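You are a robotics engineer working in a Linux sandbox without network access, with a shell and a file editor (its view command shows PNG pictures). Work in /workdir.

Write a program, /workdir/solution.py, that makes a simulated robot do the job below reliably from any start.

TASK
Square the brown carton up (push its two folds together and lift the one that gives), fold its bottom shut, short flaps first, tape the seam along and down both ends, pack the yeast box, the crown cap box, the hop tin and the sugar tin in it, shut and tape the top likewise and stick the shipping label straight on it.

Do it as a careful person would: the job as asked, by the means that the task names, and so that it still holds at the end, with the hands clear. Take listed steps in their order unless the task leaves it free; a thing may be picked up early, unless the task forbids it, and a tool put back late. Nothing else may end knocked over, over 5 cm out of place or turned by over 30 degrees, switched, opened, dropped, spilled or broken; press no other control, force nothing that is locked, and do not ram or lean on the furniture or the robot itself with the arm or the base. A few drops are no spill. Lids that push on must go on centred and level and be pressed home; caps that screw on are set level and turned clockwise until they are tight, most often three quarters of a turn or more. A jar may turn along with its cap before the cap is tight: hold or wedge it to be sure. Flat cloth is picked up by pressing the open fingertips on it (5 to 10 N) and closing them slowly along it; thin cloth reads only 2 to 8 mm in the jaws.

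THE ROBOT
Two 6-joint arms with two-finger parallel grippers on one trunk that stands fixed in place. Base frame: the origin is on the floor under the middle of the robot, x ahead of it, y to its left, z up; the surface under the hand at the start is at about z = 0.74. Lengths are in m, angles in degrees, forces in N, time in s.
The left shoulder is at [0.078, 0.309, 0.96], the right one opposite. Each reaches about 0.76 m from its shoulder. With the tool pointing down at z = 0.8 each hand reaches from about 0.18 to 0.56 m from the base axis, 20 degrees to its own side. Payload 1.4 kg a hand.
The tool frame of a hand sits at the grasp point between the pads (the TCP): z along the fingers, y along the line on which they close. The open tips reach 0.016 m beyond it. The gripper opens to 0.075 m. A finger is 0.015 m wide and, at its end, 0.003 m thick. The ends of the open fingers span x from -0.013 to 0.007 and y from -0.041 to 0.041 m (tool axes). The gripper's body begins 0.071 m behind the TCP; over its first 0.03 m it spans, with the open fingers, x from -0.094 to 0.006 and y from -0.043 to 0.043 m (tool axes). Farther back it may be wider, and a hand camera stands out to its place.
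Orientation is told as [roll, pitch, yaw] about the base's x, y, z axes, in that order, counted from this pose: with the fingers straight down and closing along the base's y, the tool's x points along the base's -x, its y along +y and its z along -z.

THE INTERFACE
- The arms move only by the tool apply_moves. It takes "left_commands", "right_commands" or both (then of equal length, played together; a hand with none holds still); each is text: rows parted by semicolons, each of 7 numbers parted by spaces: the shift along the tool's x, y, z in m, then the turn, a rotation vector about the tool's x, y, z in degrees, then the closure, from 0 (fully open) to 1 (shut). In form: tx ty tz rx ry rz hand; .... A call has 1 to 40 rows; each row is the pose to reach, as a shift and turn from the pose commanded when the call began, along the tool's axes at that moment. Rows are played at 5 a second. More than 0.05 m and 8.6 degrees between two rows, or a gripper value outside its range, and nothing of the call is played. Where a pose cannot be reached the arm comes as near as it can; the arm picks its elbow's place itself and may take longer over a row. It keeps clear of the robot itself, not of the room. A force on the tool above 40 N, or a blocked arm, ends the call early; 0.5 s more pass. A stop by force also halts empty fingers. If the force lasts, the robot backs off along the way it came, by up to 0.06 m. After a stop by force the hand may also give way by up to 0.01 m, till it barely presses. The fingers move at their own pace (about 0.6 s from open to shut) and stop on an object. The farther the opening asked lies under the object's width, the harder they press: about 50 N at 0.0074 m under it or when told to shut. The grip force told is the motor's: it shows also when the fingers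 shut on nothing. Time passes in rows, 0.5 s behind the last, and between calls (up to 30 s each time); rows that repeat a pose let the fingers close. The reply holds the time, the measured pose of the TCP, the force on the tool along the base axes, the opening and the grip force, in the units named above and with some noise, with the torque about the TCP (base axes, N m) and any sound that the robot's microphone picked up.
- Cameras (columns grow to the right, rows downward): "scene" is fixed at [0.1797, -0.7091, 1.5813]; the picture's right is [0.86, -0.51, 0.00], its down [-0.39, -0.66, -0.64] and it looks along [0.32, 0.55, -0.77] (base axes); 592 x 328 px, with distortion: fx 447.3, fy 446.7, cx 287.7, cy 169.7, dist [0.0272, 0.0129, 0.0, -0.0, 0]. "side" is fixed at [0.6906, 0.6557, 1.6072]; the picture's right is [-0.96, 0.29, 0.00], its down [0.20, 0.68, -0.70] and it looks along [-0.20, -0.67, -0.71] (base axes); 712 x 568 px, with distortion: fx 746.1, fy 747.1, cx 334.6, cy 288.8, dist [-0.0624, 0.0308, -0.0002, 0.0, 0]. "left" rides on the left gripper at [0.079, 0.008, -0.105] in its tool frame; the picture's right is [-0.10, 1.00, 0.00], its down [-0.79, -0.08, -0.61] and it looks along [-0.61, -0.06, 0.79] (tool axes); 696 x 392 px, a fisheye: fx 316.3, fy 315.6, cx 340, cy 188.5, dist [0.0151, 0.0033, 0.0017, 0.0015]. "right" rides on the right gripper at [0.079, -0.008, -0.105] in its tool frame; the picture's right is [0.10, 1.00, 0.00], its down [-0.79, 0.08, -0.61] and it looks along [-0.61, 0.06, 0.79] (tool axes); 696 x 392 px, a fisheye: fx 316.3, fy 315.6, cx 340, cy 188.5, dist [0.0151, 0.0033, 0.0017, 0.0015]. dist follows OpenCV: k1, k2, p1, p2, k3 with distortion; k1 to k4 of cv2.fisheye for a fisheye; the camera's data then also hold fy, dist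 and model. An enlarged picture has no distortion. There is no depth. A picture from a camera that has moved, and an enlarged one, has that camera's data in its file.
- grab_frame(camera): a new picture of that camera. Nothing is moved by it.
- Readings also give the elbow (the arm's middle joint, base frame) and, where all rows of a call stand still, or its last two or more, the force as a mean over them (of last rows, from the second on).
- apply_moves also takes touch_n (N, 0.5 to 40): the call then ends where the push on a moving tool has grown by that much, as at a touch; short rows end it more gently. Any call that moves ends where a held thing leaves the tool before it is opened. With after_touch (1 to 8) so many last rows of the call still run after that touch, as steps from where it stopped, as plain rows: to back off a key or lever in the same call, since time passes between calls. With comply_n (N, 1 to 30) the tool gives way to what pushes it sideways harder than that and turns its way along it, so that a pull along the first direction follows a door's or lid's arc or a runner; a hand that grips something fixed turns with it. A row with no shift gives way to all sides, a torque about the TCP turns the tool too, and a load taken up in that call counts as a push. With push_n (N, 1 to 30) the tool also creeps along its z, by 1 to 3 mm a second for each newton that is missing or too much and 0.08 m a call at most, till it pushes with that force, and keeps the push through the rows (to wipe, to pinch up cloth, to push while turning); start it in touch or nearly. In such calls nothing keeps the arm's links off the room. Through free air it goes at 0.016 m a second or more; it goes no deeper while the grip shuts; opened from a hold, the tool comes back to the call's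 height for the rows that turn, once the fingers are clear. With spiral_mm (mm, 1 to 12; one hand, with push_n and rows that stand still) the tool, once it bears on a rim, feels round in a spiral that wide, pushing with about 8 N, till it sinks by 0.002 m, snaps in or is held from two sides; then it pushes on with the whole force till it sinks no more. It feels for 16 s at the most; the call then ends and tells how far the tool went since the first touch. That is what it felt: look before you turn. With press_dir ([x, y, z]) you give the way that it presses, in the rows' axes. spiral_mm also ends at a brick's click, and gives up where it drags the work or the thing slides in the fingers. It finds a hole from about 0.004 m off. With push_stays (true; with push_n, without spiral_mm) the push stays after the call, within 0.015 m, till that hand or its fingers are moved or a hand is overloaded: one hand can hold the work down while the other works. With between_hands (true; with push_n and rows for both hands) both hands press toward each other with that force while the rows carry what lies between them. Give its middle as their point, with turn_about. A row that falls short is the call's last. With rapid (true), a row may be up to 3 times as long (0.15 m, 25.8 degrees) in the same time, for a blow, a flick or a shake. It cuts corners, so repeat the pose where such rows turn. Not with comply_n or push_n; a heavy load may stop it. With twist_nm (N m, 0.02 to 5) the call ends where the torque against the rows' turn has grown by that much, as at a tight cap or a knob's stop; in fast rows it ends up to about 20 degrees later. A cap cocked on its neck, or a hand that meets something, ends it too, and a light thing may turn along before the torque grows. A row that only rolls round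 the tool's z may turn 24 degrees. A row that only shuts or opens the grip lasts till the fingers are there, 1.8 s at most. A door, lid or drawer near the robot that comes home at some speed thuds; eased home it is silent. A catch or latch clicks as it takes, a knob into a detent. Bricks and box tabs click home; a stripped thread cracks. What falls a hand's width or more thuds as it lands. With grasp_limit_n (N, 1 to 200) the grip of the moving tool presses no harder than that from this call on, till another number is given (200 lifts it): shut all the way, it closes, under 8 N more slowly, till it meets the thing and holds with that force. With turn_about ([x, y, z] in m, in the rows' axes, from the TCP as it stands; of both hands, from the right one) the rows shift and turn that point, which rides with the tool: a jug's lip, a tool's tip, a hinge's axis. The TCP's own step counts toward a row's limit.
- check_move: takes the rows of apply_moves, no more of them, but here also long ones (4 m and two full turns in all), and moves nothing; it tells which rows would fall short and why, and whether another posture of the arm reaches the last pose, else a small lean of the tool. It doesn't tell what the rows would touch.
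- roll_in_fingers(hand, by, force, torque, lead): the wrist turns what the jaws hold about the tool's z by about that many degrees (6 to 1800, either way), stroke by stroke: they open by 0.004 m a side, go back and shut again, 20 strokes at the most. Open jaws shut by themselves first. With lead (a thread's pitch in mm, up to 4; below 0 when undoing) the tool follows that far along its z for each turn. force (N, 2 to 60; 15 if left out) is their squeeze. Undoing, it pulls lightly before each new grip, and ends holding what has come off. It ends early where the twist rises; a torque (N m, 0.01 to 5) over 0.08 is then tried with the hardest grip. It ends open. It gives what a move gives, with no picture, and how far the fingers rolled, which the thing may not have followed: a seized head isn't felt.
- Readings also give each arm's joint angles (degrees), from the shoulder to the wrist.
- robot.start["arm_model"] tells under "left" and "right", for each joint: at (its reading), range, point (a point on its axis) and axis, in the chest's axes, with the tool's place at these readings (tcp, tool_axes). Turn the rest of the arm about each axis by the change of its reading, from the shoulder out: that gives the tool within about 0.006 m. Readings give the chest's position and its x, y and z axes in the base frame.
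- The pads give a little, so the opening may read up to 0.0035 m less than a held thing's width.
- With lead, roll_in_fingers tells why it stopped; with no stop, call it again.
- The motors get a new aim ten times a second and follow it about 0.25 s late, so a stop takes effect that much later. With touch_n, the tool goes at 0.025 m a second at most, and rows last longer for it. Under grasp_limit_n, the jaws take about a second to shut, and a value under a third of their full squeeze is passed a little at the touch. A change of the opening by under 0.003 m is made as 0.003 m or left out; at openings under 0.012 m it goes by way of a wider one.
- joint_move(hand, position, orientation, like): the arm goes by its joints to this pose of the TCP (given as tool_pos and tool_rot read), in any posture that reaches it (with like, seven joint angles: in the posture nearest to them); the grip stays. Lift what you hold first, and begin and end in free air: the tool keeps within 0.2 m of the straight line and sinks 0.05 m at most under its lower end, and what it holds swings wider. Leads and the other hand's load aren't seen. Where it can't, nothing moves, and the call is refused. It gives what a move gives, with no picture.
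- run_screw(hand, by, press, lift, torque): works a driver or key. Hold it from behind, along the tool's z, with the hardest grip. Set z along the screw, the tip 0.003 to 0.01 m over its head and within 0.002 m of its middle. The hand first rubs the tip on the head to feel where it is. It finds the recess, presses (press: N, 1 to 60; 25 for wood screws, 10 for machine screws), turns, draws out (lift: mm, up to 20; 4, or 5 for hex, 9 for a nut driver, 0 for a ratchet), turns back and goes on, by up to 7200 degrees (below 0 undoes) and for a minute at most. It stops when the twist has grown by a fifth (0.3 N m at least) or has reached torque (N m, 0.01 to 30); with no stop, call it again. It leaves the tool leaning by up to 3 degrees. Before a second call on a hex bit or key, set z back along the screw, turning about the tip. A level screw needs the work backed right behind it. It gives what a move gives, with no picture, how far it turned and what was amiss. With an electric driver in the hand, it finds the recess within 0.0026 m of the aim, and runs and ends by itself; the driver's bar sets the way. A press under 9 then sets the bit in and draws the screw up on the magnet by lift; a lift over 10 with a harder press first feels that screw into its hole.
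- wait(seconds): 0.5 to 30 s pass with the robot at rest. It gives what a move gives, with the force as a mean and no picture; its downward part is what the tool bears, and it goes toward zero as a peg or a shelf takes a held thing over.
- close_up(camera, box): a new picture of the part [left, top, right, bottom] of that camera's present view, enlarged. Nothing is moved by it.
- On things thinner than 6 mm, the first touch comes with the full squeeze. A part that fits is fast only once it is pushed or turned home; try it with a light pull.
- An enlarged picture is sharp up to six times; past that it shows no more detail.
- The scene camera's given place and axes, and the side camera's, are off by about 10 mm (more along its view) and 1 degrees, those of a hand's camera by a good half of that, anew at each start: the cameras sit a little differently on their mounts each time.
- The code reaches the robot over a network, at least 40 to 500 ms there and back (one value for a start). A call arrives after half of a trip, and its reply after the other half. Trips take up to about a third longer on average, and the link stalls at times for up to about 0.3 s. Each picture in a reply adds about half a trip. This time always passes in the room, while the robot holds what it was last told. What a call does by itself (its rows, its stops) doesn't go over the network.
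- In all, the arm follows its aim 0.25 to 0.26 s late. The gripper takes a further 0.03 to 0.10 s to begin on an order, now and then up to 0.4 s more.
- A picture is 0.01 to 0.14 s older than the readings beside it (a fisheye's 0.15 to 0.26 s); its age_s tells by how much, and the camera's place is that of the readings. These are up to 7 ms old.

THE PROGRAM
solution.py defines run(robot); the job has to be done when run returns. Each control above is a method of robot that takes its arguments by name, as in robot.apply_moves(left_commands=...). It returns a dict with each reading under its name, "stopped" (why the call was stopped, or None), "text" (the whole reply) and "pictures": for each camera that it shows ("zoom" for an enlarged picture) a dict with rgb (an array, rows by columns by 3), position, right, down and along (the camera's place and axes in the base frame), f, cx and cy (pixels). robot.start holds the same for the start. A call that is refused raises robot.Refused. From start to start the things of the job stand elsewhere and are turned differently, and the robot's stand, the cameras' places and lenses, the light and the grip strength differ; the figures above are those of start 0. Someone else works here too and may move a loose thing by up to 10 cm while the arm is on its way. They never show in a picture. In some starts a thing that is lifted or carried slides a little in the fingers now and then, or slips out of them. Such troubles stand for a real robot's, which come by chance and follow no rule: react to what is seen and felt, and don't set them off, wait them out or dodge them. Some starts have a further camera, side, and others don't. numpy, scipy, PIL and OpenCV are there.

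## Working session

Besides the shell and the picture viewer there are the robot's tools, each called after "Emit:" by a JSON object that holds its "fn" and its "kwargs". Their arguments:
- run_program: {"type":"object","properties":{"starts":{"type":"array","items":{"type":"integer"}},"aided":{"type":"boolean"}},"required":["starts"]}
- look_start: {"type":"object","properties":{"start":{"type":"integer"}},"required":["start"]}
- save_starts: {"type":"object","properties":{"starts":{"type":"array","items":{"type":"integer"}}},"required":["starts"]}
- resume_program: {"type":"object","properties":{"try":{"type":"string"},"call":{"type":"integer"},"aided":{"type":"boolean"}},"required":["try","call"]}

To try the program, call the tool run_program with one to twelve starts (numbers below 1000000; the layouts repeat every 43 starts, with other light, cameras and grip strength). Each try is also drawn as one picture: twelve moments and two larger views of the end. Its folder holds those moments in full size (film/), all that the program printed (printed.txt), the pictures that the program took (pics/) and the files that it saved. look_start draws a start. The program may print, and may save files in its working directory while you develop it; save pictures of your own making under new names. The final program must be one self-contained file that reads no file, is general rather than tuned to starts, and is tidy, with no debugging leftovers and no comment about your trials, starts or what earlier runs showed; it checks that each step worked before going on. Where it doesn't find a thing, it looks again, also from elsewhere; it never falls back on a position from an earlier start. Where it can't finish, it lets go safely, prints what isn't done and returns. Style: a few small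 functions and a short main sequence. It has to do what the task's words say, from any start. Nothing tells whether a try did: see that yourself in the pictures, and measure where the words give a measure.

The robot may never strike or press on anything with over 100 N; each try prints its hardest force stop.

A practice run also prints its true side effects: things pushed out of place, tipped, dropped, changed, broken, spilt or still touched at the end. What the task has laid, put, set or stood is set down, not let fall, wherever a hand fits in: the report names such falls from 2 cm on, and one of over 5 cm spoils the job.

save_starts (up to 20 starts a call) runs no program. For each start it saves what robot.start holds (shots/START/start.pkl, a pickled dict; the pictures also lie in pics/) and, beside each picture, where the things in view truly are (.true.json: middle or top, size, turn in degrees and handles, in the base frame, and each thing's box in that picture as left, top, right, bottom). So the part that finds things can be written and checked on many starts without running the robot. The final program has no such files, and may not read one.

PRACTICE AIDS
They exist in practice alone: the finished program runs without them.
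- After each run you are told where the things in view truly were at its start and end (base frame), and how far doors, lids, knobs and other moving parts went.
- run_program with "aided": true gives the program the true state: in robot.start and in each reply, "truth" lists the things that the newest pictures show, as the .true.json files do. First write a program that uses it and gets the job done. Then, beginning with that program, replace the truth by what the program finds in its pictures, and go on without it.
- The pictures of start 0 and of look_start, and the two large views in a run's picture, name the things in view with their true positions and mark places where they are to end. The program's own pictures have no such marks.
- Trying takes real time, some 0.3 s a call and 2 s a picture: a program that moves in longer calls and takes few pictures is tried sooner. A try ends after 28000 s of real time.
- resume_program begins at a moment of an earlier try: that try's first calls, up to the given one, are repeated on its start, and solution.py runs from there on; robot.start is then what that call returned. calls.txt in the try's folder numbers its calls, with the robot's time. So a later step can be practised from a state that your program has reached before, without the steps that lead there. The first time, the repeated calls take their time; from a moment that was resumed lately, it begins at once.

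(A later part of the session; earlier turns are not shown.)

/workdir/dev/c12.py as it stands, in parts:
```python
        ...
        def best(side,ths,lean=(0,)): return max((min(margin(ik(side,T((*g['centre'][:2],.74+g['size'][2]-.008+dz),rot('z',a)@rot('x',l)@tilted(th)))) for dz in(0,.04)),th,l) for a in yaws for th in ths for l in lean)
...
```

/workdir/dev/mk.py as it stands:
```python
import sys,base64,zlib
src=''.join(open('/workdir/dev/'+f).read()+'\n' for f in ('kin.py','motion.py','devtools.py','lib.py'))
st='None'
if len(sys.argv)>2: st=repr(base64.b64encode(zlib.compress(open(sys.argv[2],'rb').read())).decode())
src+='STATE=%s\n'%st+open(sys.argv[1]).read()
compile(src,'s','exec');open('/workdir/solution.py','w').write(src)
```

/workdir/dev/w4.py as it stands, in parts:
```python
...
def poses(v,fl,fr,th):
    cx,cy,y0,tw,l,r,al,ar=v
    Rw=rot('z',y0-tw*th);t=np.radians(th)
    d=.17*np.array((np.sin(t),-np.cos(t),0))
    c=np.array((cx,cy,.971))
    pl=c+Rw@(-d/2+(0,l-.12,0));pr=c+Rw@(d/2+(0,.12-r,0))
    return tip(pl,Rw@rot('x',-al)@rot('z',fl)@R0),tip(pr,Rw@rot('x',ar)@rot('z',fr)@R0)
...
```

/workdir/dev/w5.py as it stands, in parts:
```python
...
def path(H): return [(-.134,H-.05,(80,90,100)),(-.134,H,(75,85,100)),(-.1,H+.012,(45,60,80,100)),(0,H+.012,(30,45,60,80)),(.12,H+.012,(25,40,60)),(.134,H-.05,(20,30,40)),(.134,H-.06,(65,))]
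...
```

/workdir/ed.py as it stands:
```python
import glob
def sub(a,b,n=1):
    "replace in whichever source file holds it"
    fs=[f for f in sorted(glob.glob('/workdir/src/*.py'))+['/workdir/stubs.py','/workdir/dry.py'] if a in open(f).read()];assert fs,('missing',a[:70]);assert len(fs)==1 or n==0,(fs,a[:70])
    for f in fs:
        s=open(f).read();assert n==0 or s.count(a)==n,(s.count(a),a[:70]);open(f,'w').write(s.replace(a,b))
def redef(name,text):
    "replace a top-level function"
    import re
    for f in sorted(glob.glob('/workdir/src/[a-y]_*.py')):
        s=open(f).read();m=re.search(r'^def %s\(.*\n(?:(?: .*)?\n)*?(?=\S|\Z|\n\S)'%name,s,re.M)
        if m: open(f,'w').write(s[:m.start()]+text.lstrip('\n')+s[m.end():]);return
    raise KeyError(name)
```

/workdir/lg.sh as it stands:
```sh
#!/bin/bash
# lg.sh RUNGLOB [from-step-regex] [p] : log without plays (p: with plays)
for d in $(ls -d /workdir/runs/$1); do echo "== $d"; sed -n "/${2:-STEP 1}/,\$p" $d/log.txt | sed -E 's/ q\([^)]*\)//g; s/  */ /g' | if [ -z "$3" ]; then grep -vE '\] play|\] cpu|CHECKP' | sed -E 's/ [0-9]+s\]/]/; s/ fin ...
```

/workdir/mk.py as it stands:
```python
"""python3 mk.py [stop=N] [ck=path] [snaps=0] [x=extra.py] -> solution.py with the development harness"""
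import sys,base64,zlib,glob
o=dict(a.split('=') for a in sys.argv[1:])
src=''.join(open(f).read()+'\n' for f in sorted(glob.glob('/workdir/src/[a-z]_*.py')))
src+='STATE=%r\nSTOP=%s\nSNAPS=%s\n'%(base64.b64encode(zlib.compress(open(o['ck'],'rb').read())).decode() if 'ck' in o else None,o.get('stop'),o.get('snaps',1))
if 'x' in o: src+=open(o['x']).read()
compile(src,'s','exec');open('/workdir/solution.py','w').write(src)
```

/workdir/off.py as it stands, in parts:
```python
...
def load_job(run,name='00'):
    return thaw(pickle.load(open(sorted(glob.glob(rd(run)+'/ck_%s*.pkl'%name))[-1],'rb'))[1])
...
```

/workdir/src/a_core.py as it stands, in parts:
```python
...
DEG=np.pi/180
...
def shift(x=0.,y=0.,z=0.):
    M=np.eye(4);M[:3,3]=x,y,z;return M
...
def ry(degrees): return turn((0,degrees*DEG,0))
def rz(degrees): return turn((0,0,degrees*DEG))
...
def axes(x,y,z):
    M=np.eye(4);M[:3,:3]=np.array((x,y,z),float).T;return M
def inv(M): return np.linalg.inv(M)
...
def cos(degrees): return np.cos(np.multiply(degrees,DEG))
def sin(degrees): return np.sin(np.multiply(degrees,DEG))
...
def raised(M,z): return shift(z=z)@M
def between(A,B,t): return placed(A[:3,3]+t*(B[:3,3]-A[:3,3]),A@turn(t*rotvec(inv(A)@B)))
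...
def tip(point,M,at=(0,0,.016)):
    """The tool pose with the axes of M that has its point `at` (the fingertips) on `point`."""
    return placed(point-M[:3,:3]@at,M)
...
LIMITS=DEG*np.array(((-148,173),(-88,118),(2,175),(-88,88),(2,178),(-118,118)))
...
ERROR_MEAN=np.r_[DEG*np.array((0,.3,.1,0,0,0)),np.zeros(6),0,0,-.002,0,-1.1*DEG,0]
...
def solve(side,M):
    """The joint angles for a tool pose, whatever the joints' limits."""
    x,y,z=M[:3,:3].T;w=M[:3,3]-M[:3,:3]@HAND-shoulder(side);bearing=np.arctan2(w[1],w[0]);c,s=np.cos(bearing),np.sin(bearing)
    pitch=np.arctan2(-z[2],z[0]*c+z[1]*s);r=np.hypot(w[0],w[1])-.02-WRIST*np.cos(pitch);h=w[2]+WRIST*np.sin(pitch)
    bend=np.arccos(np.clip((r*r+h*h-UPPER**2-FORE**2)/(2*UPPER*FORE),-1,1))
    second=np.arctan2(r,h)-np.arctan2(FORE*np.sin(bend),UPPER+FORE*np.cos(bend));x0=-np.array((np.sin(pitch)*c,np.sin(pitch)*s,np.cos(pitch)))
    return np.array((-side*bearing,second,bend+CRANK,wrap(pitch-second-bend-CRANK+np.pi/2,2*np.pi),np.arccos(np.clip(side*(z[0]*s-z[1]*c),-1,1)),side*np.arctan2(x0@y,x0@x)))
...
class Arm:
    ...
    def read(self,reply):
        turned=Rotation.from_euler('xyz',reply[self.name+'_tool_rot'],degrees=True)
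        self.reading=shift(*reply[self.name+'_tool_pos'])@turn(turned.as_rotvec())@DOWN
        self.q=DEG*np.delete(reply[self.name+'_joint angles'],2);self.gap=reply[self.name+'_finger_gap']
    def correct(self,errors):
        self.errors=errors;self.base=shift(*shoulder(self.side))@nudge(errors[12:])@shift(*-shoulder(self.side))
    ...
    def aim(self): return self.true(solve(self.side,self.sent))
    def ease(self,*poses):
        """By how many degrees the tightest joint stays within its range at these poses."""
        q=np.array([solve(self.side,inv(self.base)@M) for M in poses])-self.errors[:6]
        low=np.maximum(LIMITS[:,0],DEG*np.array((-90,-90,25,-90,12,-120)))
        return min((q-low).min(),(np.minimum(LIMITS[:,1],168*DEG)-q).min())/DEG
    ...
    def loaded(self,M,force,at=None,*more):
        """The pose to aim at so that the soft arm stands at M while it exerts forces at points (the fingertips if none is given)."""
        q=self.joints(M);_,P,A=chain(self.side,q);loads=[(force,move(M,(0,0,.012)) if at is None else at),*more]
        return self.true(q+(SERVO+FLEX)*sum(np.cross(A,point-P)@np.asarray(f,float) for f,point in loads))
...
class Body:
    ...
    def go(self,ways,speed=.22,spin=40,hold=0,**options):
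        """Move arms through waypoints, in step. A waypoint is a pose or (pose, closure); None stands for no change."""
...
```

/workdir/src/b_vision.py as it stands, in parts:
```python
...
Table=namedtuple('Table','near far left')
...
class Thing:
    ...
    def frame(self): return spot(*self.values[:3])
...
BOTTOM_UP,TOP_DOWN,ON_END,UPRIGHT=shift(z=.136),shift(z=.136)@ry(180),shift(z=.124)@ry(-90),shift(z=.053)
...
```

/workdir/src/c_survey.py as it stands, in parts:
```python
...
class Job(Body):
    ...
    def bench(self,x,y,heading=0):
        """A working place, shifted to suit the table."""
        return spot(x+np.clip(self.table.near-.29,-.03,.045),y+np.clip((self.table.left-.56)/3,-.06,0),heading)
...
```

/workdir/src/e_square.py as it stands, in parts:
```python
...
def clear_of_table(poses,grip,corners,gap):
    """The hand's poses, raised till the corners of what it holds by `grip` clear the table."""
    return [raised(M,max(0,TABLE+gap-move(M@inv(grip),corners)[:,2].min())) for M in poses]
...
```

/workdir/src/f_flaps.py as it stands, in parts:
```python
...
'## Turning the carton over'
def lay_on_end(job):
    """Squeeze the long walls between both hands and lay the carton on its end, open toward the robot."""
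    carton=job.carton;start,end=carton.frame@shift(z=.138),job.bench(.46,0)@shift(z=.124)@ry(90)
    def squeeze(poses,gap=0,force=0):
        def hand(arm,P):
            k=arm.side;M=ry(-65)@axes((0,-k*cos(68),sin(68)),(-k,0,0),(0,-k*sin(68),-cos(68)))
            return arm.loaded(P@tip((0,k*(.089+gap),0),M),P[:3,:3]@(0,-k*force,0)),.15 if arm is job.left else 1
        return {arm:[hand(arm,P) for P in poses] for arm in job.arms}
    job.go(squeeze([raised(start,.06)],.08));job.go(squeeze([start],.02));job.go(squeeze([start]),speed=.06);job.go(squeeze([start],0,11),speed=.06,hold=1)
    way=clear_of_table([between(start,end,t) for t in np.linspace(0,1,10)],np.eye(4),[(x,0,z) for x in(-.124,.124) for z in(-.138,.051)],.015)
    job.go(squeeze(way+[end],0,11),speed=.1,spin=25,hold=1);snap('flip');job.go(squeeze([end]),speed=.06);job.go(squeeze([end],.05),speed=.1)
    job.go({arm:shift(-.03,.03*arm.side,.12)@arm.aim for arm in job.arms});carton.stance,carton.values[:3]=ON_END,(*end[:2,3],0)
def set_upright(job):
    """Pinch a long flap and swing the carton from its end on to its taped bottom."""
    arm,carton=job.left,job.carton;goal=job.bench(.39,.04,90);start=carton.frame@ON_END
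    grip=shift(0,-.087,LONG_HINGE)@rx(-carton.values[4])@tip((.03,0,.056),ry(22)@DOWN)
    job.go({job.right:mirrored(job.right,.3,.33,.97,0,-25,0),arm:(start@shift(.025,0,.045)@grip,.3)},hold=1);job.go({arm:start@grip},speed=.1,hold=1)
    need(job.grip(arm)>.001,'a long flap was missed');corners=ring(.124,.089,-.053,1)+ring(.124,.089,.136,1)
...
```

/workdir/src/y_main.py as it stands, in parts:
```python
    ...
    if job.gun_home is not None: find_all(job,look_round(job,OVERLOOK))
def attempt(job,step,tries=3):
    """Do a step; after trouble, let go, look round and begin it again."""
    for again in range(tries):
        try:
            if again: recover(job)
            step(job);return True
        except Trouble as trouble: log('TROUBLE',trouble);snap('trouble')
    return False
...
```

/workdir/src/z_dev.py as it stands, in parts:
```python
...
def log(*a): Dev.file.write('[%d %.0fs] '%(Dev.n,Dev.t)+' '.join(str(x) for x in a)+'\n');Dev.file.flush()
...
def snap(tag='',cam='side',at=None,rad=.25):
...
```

View /workdir/m.png

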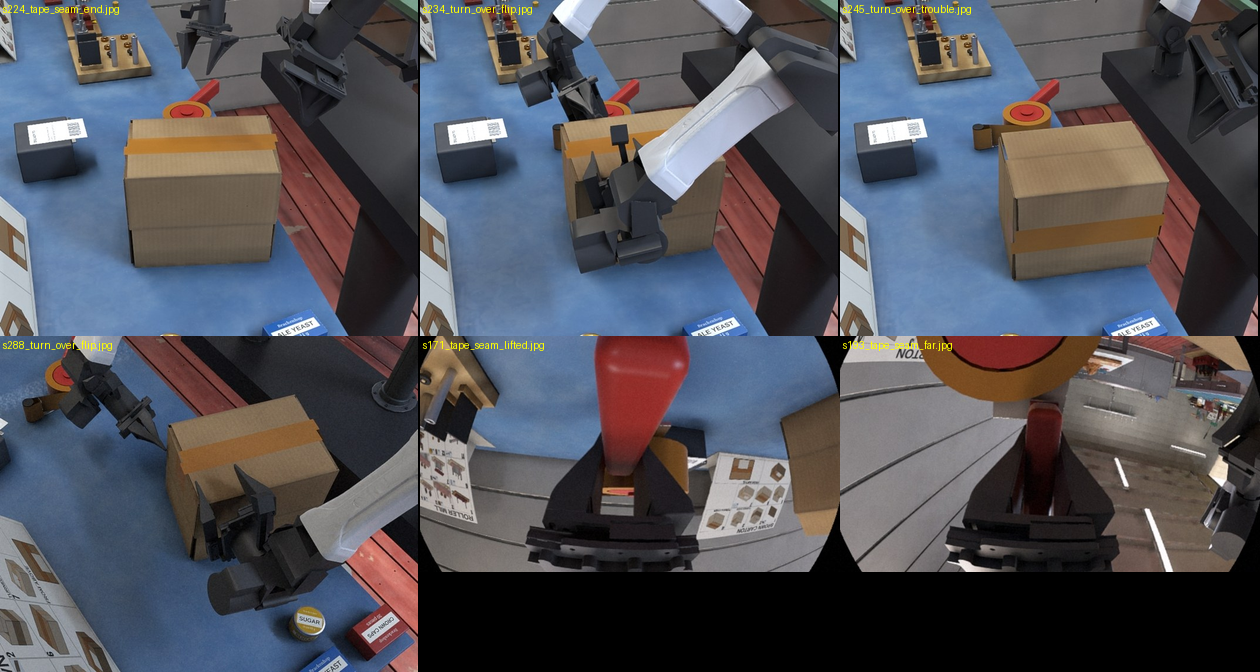

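```bash
cd /workdir && cat > /tmp/t3.py <<'E'
import sys;sys.path.insert(0,'/workdir')
from off import *
job=load_job('064_start12')
for a in job.arms: a.correct(ERROR_MEAN)
for near,left in((.29,.56),(.14,.56),(.34,.41),(.19,.36)):
    job.table=Table(near,near+.47,left);start=job.bench(.44,.03,-13)@shift(z=.138);print(near,left)
    for ex,ey,eh in((.46,0,0),(.46,.03,-13),(.46,.03,0)):
      end=job.bench(ex,ey,eh)@shift(z=.124)@ry(90)
      way=clear_of_table([between(start,end,t) for t in np.linspace(0,1,7)],np.eye(4),[(x,0,z) for x in(-.124,.124) for z in(-.138,.051)],.012)
      o=[]
      for a in(75,80):
        for arm in job.arms:
            k=arm.side;best=[]
            for th in range(30,131,10):
              for flip in(0,180):
                M=ry(-th)@axes((0,-k*cos(a),sin(a)),(-k,0,0),(0,-k*sin(a),-cos(a)))@rz(flip);Ms=[P@tip((0,k*.089,0),M) for P in way]
                q=np.array([solve(k,inv(arm.base)@m) for m in Ms]);best.append((round(min((q-LIMITS[:,0]).min(),(LIMITS[:,1]-q).min())/DEG),th,flip,int(q[:,3].max()/DEG),int(q[:,4].min()/DEG)))
            o.append('a%d %s %s'%(a,arm.name[0],max(best)))
      print('  ',ex,ey,eh,*o)
E
python3 /tmp/t3.py;  ./lg.sh '064_start42' 'STEP 1' | grep -vE 'snap|fold \[|tape gun|label|cap box|sugar|yeast' | cut -c1-150 | head -90
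```

```text
0.29 0.56
   0.46 0 0 a75 l (8, 50, 0, 66, 9) a75 r (10, 50, 180, 76, 12) a80 l (0, 50, 0, 88, 8) a80 r (6, 50, 180, 62, 7)
   0.46 0.03 -13 a75 l (-7, 90, 0, 94, 1) a75 r (15, 50, 180, -15, 17) a80 l (-26, 80, 0, 114, 3) a80 r (14, 40, 180, -32, 15)
   0.46 0.03 0 a75 l (6, 50, 0, 81, 9) a75 r (9, 50, 180, 55, 11) a80 l (-1, 50, 0, 88, 8) a80 r (6, 50, 180, 28, 7)
0.14 0.56
   0.46 0 0 a75 l (10, 40, 0, 72, 11) a75 r (10, 50, 180, 67, 11) a80 l (6, 50, 0, 80, 8) a80 r (5, 40, 180, 69, 6)
   0.46 0.03 -13 a75 l (0, 90, 0, 85, 1) a75 r (13, 40, 180, -17, 14) a80 l (-16, 80, 0, 103, 3) a80 r (12, 40, 180, -36, 16)
   0.46 0.03 0 a75 l (8, 50, 0, 75, 9) a75 r (9, 50, 180, 45, 11) a80 l (6, 50, 0, 81, 8) a80 r (4, 50, 180, 17, 8)
0.34 0.41
   0.46 0 0 a75 l (9, 60, 180, 43, 10) a75 r (9, 70, 0, 79, 16) a80 l (3, 70, 180, 7, 4) a80 r (7, 80, 0, 71, 11)
   0.46 0.03 -13 a75 l (2, 100, 0, 84, 7) a75 r (13, 60, 180, 8, 15) a80 l (-14, 100, 0, 102, 3) a80 r (11, 60, 180, -17, 13)
   0.46 0.03 0 a75 l (9, 60, 180, 61, 10) a75 r (13, 70, 0, 63, 14) a80 l (3, 70, 180, 27, 4) a80 r (8, 70, 0, 59, 9)
0.19 0.36
   0.46 0 0 a75 l (11, 70, 180, 4, 13) a75 r (7, 60, 0, 78, 17) a80 l (6, 50, 180, 0, 7) a80 r (4, 60, 0, 81, 12)
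   0.46 0.03 -13 a75 l (10, 80, 180, 75, 13) a75 r (10, 50, 180, 11, 12) a80 l (5, 80, 180, 82, 7) a80 r (8, 50, 180, -17, 10)
   0.46 0.03 0 a75 l (11, 70, 180, 20, 13) a75 r (8, 50, 0, 75, 15) a80 l (6, 50, 180, 18, 7) a80 r (5, 50, 180, 83, 9)
== /workdir/runs/064_start42
[27] STEP 1 clear_bench
[33] TROUBLE stopped in row 7 (left hand): the held thing left the tool; the commanded pose is now the measured one
[52] carton [0.99] 0.99 (370 -186) (-7 2 0 0 0 0) mv(-1 0) ERR (-1 0) 0 
[52] hop tin [0.84] 0.84 (609 -153) (0) mv(1 2) ERR (0 0) 78 
[80] grip hop tin None
[82] hop tin [0.76] 0.76 (606 -153) (0) mv(-3 0) ERR (-3 0) 78 
[86] hop tin [0.0] 0.40 (598 -125) (0) mv(-7 -92) ERR (1 -8) -24 
[86] grip hop tin (285, -45, 20)
[88] hop tin [0.5] 0.50 (598 -126) (0) mv(0 -1) ERR (2 -9) -24 
[94] hop tin [0.24] 0.36 (512 307) (0) mv(-8 -3) ERR (2 -15) -12 
[96] STEP 2 square_up
[100] carton [0.81] 0.81 (371 -186) (-7 2 0 0 0 0) mv(1 0) ERR (0 1) 0 
[105] carton [0.81] 0.81 (385 -59) (0 2 0 0 0 0) mv(-5 -24) ERR (0 2) 0 
[109] carton [0.81] 0.81 (385 -61) (0 2 0 0 0 0) mv(0 -1) ERR (0 0) 0 
[114] carton [0.8] 0.80 (390 -42) (0 2 0 0 0 0) mv(0 -7) ERR (0 1) 0 
[118] carton [0.81] 0.81 (390 -44) (0 2 0 0 0 0) mv(0 -1) ERR (0 -1) -0 
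[122] carton [0.72] 0.72 (389 -43) (0 2 0 0 0 0) mv(-1 1) ERR (-1 0) -0 
[133] carton [0.55] 0.60 (336 -63) (90 180 1 1 0 0) mv(-1 7) ERR (0 -4) 1 bw178 lw2 rw2
[156] carton [0.73] 0.73 (344 -59) (90 92 4 0 -8 -1) mv(-1 4) ERR (0 1) -1 bw94 lw86 rw86
[158] STEP 3 splay_long_flaps
[161] carton [0.71] 0.71 (344 -59) (90 93 4 0 -8 -1) mv(0 0) ERR (0 1) -1 bw94 lw86 rw86
[169] folded [30, 32]
[173] STEP 4 fold_short_flaps
[177] carton [0.78] 0.78 (344 -58) (89 92 -12 -3 -16 -11) mv(0 1) ERR (1 1) 1 bbf-17 bw93 fbf-14 lw87 rw87
[187] folded [151, 152]
[191] STEP 5 fold_long_flaps
[195] carton [0.83] 0.83 (346 -59) (88 92 -12 94 -16 96) mv(2 -2) ERR (1 0) 0 bbf-17 bw92 fbf-14 lbf96 lw88 rbf96 rw88
[195] turn left (30 -103 261) [-0.643 0.164 -0.748]
[203] carton [0.79] 0.79 (403 -31) (165 91 -13 94 -15 96) mv(-7 -1) ERR (-1 3) -0 bbf-13 bw92 fbf-14 lbf95 lw88 rbf95 rw88
[210] folded [85, 86]
[216] carton [0.79] 0.79 (404 -29) (164 90 53 94 54 96) mv(0 2) ERR (-1 3) -1 bbf53 bw92 fbf53 lbf95 lw88 rbf95 rw88
[218] STEP 6 tape_seam
[218] park [ 0.55 -0.44 45. ] 0.05786541570533741
[233] carton [0.77] 0.77 (403 -28) (163 90 53 94 54 97) mv(0 1) ERR (-2 4) -2 bbf53 bw92 fbf53 lbf95 lw88 rbf95 rw88
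[237] carton [0.68] 0.68 (401 -29) (167 93 94 94 98 99) mv(-2 0) ERR (-2 4) 2 bbf90 bw92 fbf90 ftf2 lbf95 lw88 rbf95
[249] roller (-141 4 -44) []
[250] roller (-136 1 -45) ['rip']
[251] roller (-135 3 -8) ['rip']
[252] roller (-107 -3 15) ['rip']
[253] roller (-60 -1 12) ['rip', 'rip']
[258] roller (113 -1 12) ['rip', 'rip', 'rip', 'rip']
[259] roller (150 2 -14) []
[260] roller (129 -2 -13) []
[262] roller (124 0 -37) ['rip']
[264] roller (123 4 -46) []
[275] carton [0.85] 0.85 (405 -35) (166 91 87 94 93 97) mv(4 -6) ERR (0 0) 0 bbf90 bw92 fbf90 lbf95 lw88 rbf95
[276] tape [0.18 0.16 0.161 0.165 0.158 0.154 0.142 0.132 0.252 0.249]
[278] STEP 7 turn_over
[282] carton [0.82] 0.82 (403 -31) (-14 89 2 3 3 2) mv(-2 3) ERR (-2 3) -0 bbf90 bw92 fbf90 ftf2 lbf95 lw88 rbf95 rw88
[295] carton [0.1, 0.35, 0.32, 0.08, 0.29, 0.08, 0.18] 0.00 0 mv0 bbf90 fbf90 lbf94 lw88 rbf93 rw88
[298] carton [0.1] 0.37 (372 -24) (-24 93 -5 7 -7 2) mv(-58 36) bbf90 fbf90 lbf94 lw88 rbf93 rw88
[301] TROUBLE a long flap was missed
[319] carton [0.31, 0.24, 0.05, 0.31, 0.1, 0.1, 0.15] 0.00 0 mv0 bbf90 fbf90 ftf2 lbf93 lw88 rbf93 rw88
[319] hop tin [0.35] 0.63 (514 327) (0) mv(2 20) ERR (5 5) -12 
[322] carton [0.34, 0.33, 0.32, 0.33, 0.15, 0.33, 0.26] 0.00 0 mv0 bbf90 fbf90 ftf2 lbf93 lw88 rbf93 rw88
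[325] carton [0.34, 0.33, 0.33, 0.34, 0.16, 0.26, 0.33] 0.00 0 mv0 bbf90 fbf90 ftf2 lbf93 lw88 rbf93 rw88
[325] TROUBLE the carton was not found again
[343] carton [0.3, 0.24, 0.3, 0.09, 0.06, 0.08, 0.11] 0.00 0 mv0 bbf90 fbf90 ftf2 lbf93 lw88 rbf93 rw88
[343] hop tin [0.54] 0.54 (511 325) (0) mv(-4 -2) ERR (1 3) -12 
[346] carton [0.34, 0.34, 0.34, 0.34, 0.16, 0.34, 0.23] 0.00 0 mv0 bbf90 fbf90 ftf2 lbf93 lw88 rbf93 rw88
[349] carton [0.33, 0.35, 0.33, 0.34, 0.16, 0.25, 0.26] 0.00 0 mv0 bbf90 fbf90 ftf2 lbf93 lw88 rbf93 rw88
[349] TROUBLE the carton was not found again
[350] GAVE UP turn_over
```

```bash
cd /workdir && python3 - <<'E'
import sys;sys.path.insert(0,'/workdir')
from ed import *
sub('''    def ease(self,*poses):
        """By how many degrees the tightest joint stays within its range at these poses."""''','''    def ease(self,*poses,wrist=12):
        """By how many degrees the tightest joint stays within its range at these poses; the wrist should stay that far from its end."""''')
sub("(-90,-90,25,-90,12,-120)","(-90,-90,25,-90,wrist,-120)")
redef('lay_on_end','''
def lay_on_end(job):
    """Squeeze the long walls between the fingertips, which hold only if they stand nearly square, and lay the carton on its end."""
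    carton=job.carton;start,end=carton.frame@shift(z=.138),job.bench(.46,0)@shift(z=.124)@ry(90)
    way=clear_of_table([between(start,end,t) for t in np.linspace(0,1,10)],np.eye(4),[(x,0,z) for x in(-.124,.124) for z in(-.138,.051)],.012)
    def grip(arm,lean,pitch,roll):
        k=arm.side;return tip((0,k*.089,0),ry(-pitch)@axes((0,-k*sin(lean),cos(lean)),(-k,0,0),(0,-k*cos(lean),-sin(lean)))@rz(roll))
    angles=[(lean,pitch,roll) for lean in(10,13,16) for pitch in range(30,91,10) for roll in(0,180)]
    best={arm:max(angles,key=lambda a:min(6,arm.ease(*[P@grip(arm,*a) for P in way],wrist=2))-a[0]/3-a[2]/900) for arm in job.arms};grips={arm:grip(arm,*best[arm]) for arm in job.arms};log('flip',*best.values())
    def squeeze(poses,gap=0,force=0):
        return {arm:[(arm.loaded(P@shift(y=arm.side*gap)@G,P[:3,:3]@(0,-arm.side*force,0)),.15 if arm is job.left else 1) for P in poses] for arm,G in grips.items()}
    job.go(squeeze([raised(start,.06)],.08));job.go(squeeze([start],.02));job.go(squeeze([start]),speed=.06);job.go(squeeze([start],0,8),speed=.06,hold=1);snap('flip')
    job.go(squeeze(way[:2],0,8),speed=.1,spin=25,hold=1);snap('flip')
    job.go(squeeze(way[2:5],0,8),speed=.1,spin=25,hold=1);snap('flip')
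    job.go(squeeze(way[5:]+[end],0,8),speed=.1,spin=25,hold=1);snap('flip');job.go(squeeze([end]),speed=.06);job.go(squeeze([end],.05),speed=.1)
    job.go({arm:shift(-.03,.03*arm.side,.12)@arm.aim for arm in job.arms});carton.stance,carton.values[:3]=ON_END,(*end[:2,3],0)
''')
sub("def attempt(job,step,tries=3):","def attempt(job,step,tries=None):\n    tries=int(TRIES)")
s=open('mk.py').read().replace("if 'x' in o","src+='TRIES=%s\\n'%o.get('tries',3)\nif 'x' in o");open('mk.py','w').write(s)
E
python3 mk.py stop=7; for s in 12 28 42 3; do python3 dry.py $s v | grep -E "7turn|start"; grep "flip" /tmp/dry/log.txt; done; python3 mk.py ck=runs/064_start12/ck_06_tape_seam.pkl tries=1; grep CHECK runs/064_start12/log.txt | tail -1
```

```text
start 12: 209 calls 378 s 
   7turn_o left clamp -7 #194 0mm [0.43 0.18 0.99] [ -9  35  97  86  17 100]
   7turn_o right clamp -6 #194 0mm [ 0.43 -0.18  0.99] [ -6  37  78  86  12 -72]
[184 326s] flip (13, 40, 0) (10, 50, 180)
start 28: 238 calls 441 s 
   7turn_o left clamp -5 #223 0mm [0.48 0.13 0.99] [  1  49  57  86  11 -62]
   7turn_o right clamp -6 #223 0mm [ 0.48 -0.23  0.99] [-15  45  82  86  17  75]
   7turn_o right limit -1 #224 j4
[213 389s] flip (13, 50, 180) (10, 70, 0)
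start 42: 238 calls 436 s 
   7turn_o right clamp -10 #223 0mm [ 0.4  -0.24  0.99] [-20  32 102  86  24  76]
   7turn_o left beam 4 #229 3
[213 384s] flip (10, 40, 180) (13, 60, 0)
start 3: 225 calls 403 s 
   7turn_o left clamp -6 #210 0mm [0.4  0.18 0.99] [-10  33 105  86  16  85]
   7turn_o right clamp -7 #210 0mm [ 0.4  -0.18  0.99] [ -6  33  84  86  15 -65]
   7turn_o left limit -1 #211 j4
   7turn_o left beam 3 #216 3
[200 352s] flip (10, 50, 0) (13, 40, 180)
[223 429s] CHECKPOINT 06_tape_seam 223
```

Emit:
{"fn": "resume_program", "kwargs": {"try": "064_start12", "call": 223, "aided": true}}

```text
start 12: the program ran to its end; ended at 664 s after 134 calls; force stops 0; side effects: kit carton back top is still touched; picture: runs/065_start12/film.png
truly, at the start (base frame, m): brown carton middle [0.48, 0.075, 0.742], turned -90.0 degrees; yeast box middle [0.378, 0.305, 0.755], turned -171.0 degrees; brown carton inside top [0.435, 0.075, 0.828], turned -90.0 degrees; crown cap box middle [0.385, 0.469, 0.76], turned -155.0 degrees; hop tin middle [0.682, 0.282, 0.76], turned -85.0 degrees; sugar tin middle [0.568, 0.294, 0.759], turned 86.0 degrees; shipping label middle [0.665, -0.28, 0.815], turned -90.0 degrees; brown carton back bottom flap middle [0.386, -0.095, 0.752], turned to 0.0 degrees (shut 90.0, open 0.0); brown carton right bottom flap middle [0.39, -0.13, 0.745], turned to -0.0 degrees (shut 90.0, open 0.0); brown carton front bottom flap middle [0.386, 0.075, 0.742], turned to 0.0 degrees (shut 90.0, open 0.0); brown carton left bottom flap middle [0.39, 0.11, 0.749], turned to 0.0 degrees (shut 90.0, open 0.0); brown carton back wall middle [0.48, -0.095, 0.752], turned to 178.0 degrees (shut 90.0, open 0.0); brown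 carton left wall middle [0.48, 0.11, 0.749], turned to 2.0 degrees (shut 90.0, open 0.0); brown carton right wall middle [0.48, -0.13, 0.745], turned to 2.0 degrees (shut 90.0, open 0.0); brown carton back top flap middle [0.574, -0.095, 0.752], turned to 0.0 degrees (shut 90.0, open 0.0); brown carton left top flap middle [0.57, 0.11, 0.749], turned to 0.0 degrees (shut 90.0, open 0.0)
truly, at the end (base frame, m): brown carton middle [0.491, 0.03, 0.792], turned -88.0 degrees; yeast box middle [0.369, 0.022, 0.762], turned 91.0 degrees; brown carton inside top [0.404, 0.027, 0.748], turned -88.0 degrees; crown cap box middle [0.435, 0.02, 0.766], turned 92.0 degrees; hop tin middle [0.371, 0.023, 0.797], turned 127.0 degrees; sugar tin middle [0.434, 0.022, 0.805], turned -107.0 degrees; shipping label middle [0.665, -0.28, 0.815], turned -90.0 degrees; brown carton back top flap middle [0.307, 0.018, 0.885], turned to -13.7 degrees (shut 90.0, open 0.0); brown carton left top flap middle [0.403, 0.103, 0.835], turned to 95.4 degrees (shut 90.0, open 0.0); brown carton back wall middle [0.317, 0.019, 0.792], turned to 92.2 degrees (shut 90.0, open 0.0); brown carton right top flap middle [0.405, -0.055, 0.835], turned to 95.5 degrees (shut 90.0, open 0.0); brown carton left wall middle [0.4, 0.146, 0.792], turned to 87.8 degrees (shut 90.0, open 0.0); brown carton back bottom flap middle [0.361, 0.02, 0.742], turned to 90.0 degrees (shut 90.0, open 0.0); brown carton front top flap middle [0.503, 0.03, 0.884], turned to -16.5 degrees (shut 90.0, open 0.0); brown carton left bottom flap middle [0.403, 0.103, 0.745], turned to 89.8 degrees (shut 90.0, open 0.0); brown carton right wall middle [0.407, -0.098, 0.792], turned to 87.8 degrees (shut 90.0, open 0.0)
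truly, parts that move: brown carton back bottom flap turns from 90 (shut) to 0 (open) degrees: 0 at the start, -46 to 90.4 on the way, 90 at the end; brown carton right bottom flap turns from 90 (shut) to 0 (open) degrees: -0 at the start, -8.5 to 158 on the way, 89.8 at the end; brown carton front bottom flap turns from 90 (shut) to 0 (open) degrees: 0 at the start, -31.4 to 90.4 on the way, 90.1 at the end; brown carton left bottom flap turns from 90 (shut) to 0 (open) degrees: 0 at the start, -5.5 to 157.5 on the way, 89.8 at the end; brown carton back wall turns from 90 (shut) to 0 (open) degrees: 178 at the start, 45 to 178 on the way, 92.2 at the end; brown carton left wall turns from 90 (shut) to 0 (open) degrees: 2 at the start, 1.9 to 135 on the way, 87.8 at the end; brown carton right wall turns from 90 (shut) to 0 (open) degrees: 2 at the start, 2 to 135 on the way, 87.8 at the end; brown carton back top flap turns from 90 (shut) to 0 (open) degrees: 0 at the start, -35.6 to 1.4 on the way, -13.7 at the end
```

```bash
cd /workdir; ls; wc -l src/*.py; ./lg.sh '065_*' 'STEP 7' | tail -120
```

```text
dall.sh
dev
dry.py
ed.py
last.sh
layouts.pkl
lg.sh
lg2.sh
m.png
mk.py
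mont.py
off.py
pics
runs
shots
solution.py
src
start0
stubs.py
summ.py
  172 src/a_core.py
  251 src/b_vision.py
   58 src/c_survey.py
   66 src/d_goods.py
   83 src/e_square.py
   76 src/f_flaps.py
   76 src/g_tape.py
   33 src/h_pack.py
   28 src/y_main.py
   94 src/z_dev.py
  937 total
== /workdir/runs/065_start12
[223] STEP 7 turn_over
[227] carton [0.84] 0.84 (444 19) (-12 89 3 3 4 3) mv(-2 2) ERR (0 3) -0 bbf90 bw92 fbf90 lbf96 lw88
[227] flip (10, 40, 0) (13, 50, 180)
[232] snap s232_turn_over_flip bbf90 bw92 fbf90 lbf96 lw88 rbf96 rw88
[234] snap s234_turn_over_flip bbf90 bw92 fbf90 lbf96 lw88 rbf96 rw88
[236] snap s236_turn_over_flip bbf90 bw92 fbf90 lbf95 lw88 rbf96 rw88
[238] snap s238_turn_over_flip bbf90 bw92 fbf90 lbf94 lw88 rbf94 rw88
[245] carton [0.76] 0.76 (458 0) (-3 88 8 -2 1 4) mv(-2 0) ERR (-1 1) 90 bbf90 bw92 fbf90 lbf94 lw88
[255] carton [0.79] 0.79 (393 36) (91 87 6 6 -3 6) mv(3 -4) ERR (2 3) -0 bw92 lbf92 lw88 rw88
[257] snap s257_turn_over_end bw92 lbf92 lw88 rw88
[257] STEP 8 splay_long_flaps
[260] carton [0.81] 0.81 (393 36) (91 87 6 3 -4 6) mv(0 0) ERR (2 3) -0 bw92 lbf92 lw88 rw88
[261] fold [-16, -18] 0.0
[262] fold [1, 1] 0.0
[263] fold [14, 15] 0.0
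[264] fold [21, 19] 0.0
[265] fold [21, 19] 1.5
[266] fold [27, 26] 1.5
[267] fold [27, 26] 3.0
[269] folded [33, 35]
[270] snap s270_splay_long_flaps_fold bbf90 btf-36 bw92 fbf90 ftf-36 lw88 rw88
[273] snap s273_splay_long_flaps_end bbf90 btf-16 bw92 fbf90 ftf-16 lw88 rw88
[273] STEP 9 pack
[277] carton [0.8] 0.80 (395 37) (89 87 -12 1 4 6) mv(2 0) ERR (2 3) 0 btf-16 bw92 ftf-16 lbf92 lw88 rw88
[277] grip yeast box (0, 0, 0)
[279] yeast box [0.87] 0.87 (381 304) (10) mv(2 0) ERR (3 1) 1 
[287] snap s287_pack_packed btf-16 bw92 fbf90 ftf-16 lw88 rbf90 rw88
[291] carton [0.79] 0.79 (389 36) (89 86 -13 0 3 5) mv(-6 0) ERR (1 3) -1 btf-16 bw92 ftf-16 lbf90 lw88 rw88
[291] grip crown cap box (0, 0, 0)
[293] crown cap box [0.87] 0.87 (388 467) (25) mv(0 1) ERR (2 1) 0 
[301] snap s301_pack_packed bbf90 btf-16 bw92 ftf-17 lw88 rbf90 rw88
[305] carton [0.8] 0.80 (394 36) (90 86 -13 0 6 5) mv(5 -1) ERR (2 3) -0 btf-16 bw92 ftf-17 lbf90 lw88 rw88
[305] grip hop tin (60, 0, 0)
[307] hop tin [0.8] 0.80 (491 467) (0) mv(4 3) ERR (2 1) 84 
[315] snap s315_pack_packed bbf90 btf-16 bw92 fbf90 ftf-17 lw88 rw88
[319] carton [0.79] 0.79 (394 36) (90 86 -13 2 6 5) mv(0 0) ERR (2 3) -0 btf-16 bw92 ftf-17 lbf90 lw88 rw88
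[319] grip sugar tin (105, 0, 0)
[321] sugar tin [0.83] 0.83 (570 290) (0) mv(-2 -1) ERR (1 -2) -86 
[329] snap s329_pack_packed bbf90 btf-16 bw92 fbf90 ftf-17 lw88 rw88
[331] snap s331_pack_end bbf90 btf-16 bw92 fbf90 ftf-17 lw88 rw88
[331] STEP 10 fold_short_flaps
[335] carton [0.8] 0.80 (394 36) (90 86 -12 3 6 5) mv(0 0) ERR (2 3) -0 btf-16 bw92 ftf-17 lbf90 lw88 rw88
[336] fold [-19, -19] 0.0
[337] fold [2, -1] 0.0
[338] fold [19, 20] 0.0
[339] fold [41, 41] 0.0
[340] fold [63, 62] 0.0
[341] fold [85, 85] 0.0
[342] fold [112, 111] 0.0
[343] fold [139, 141] 0.0
[345] folded [151, 154]
[346] snap s346_fold_short_flaps_fold bbf90 bw92 fbf90 lbf90 ltf157 lw88 rbf90 rtf157 rw88
[349] snap s349_fold_short_flaps_end btf-16 bw92 ftf-16 lbf90 ltf96 lw88 rbf90 rtf96 rw88
[349] STEP 11 fold_long_flaps
[353] carton [0.78] 0.78 (395 34) (89 87 -12 102 -6 100) mv(1 -1) ERR (3 1) -1 btf-16 bw92 ftf-16 lbf90 ltf96 lw88 rtf96 rw88
[353] turn left (30 94 180) [-0.643 -0.075 -0.762]
[355] TROUBLE a long flap was missed
[356] snap s356_fold_long_flaps_trouble bbf90 btf-14 bw92 ftf-16 lbf90 ltf95 lw88 rtf96 rw88
[356] GAVE UP fold_long_flaps
[357] snap s357_fold_long_flaps_gaveup bbf90 btf-14 bw92 ftf-16 lbf90 ltf95 lw88 rtf96 rw88
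```

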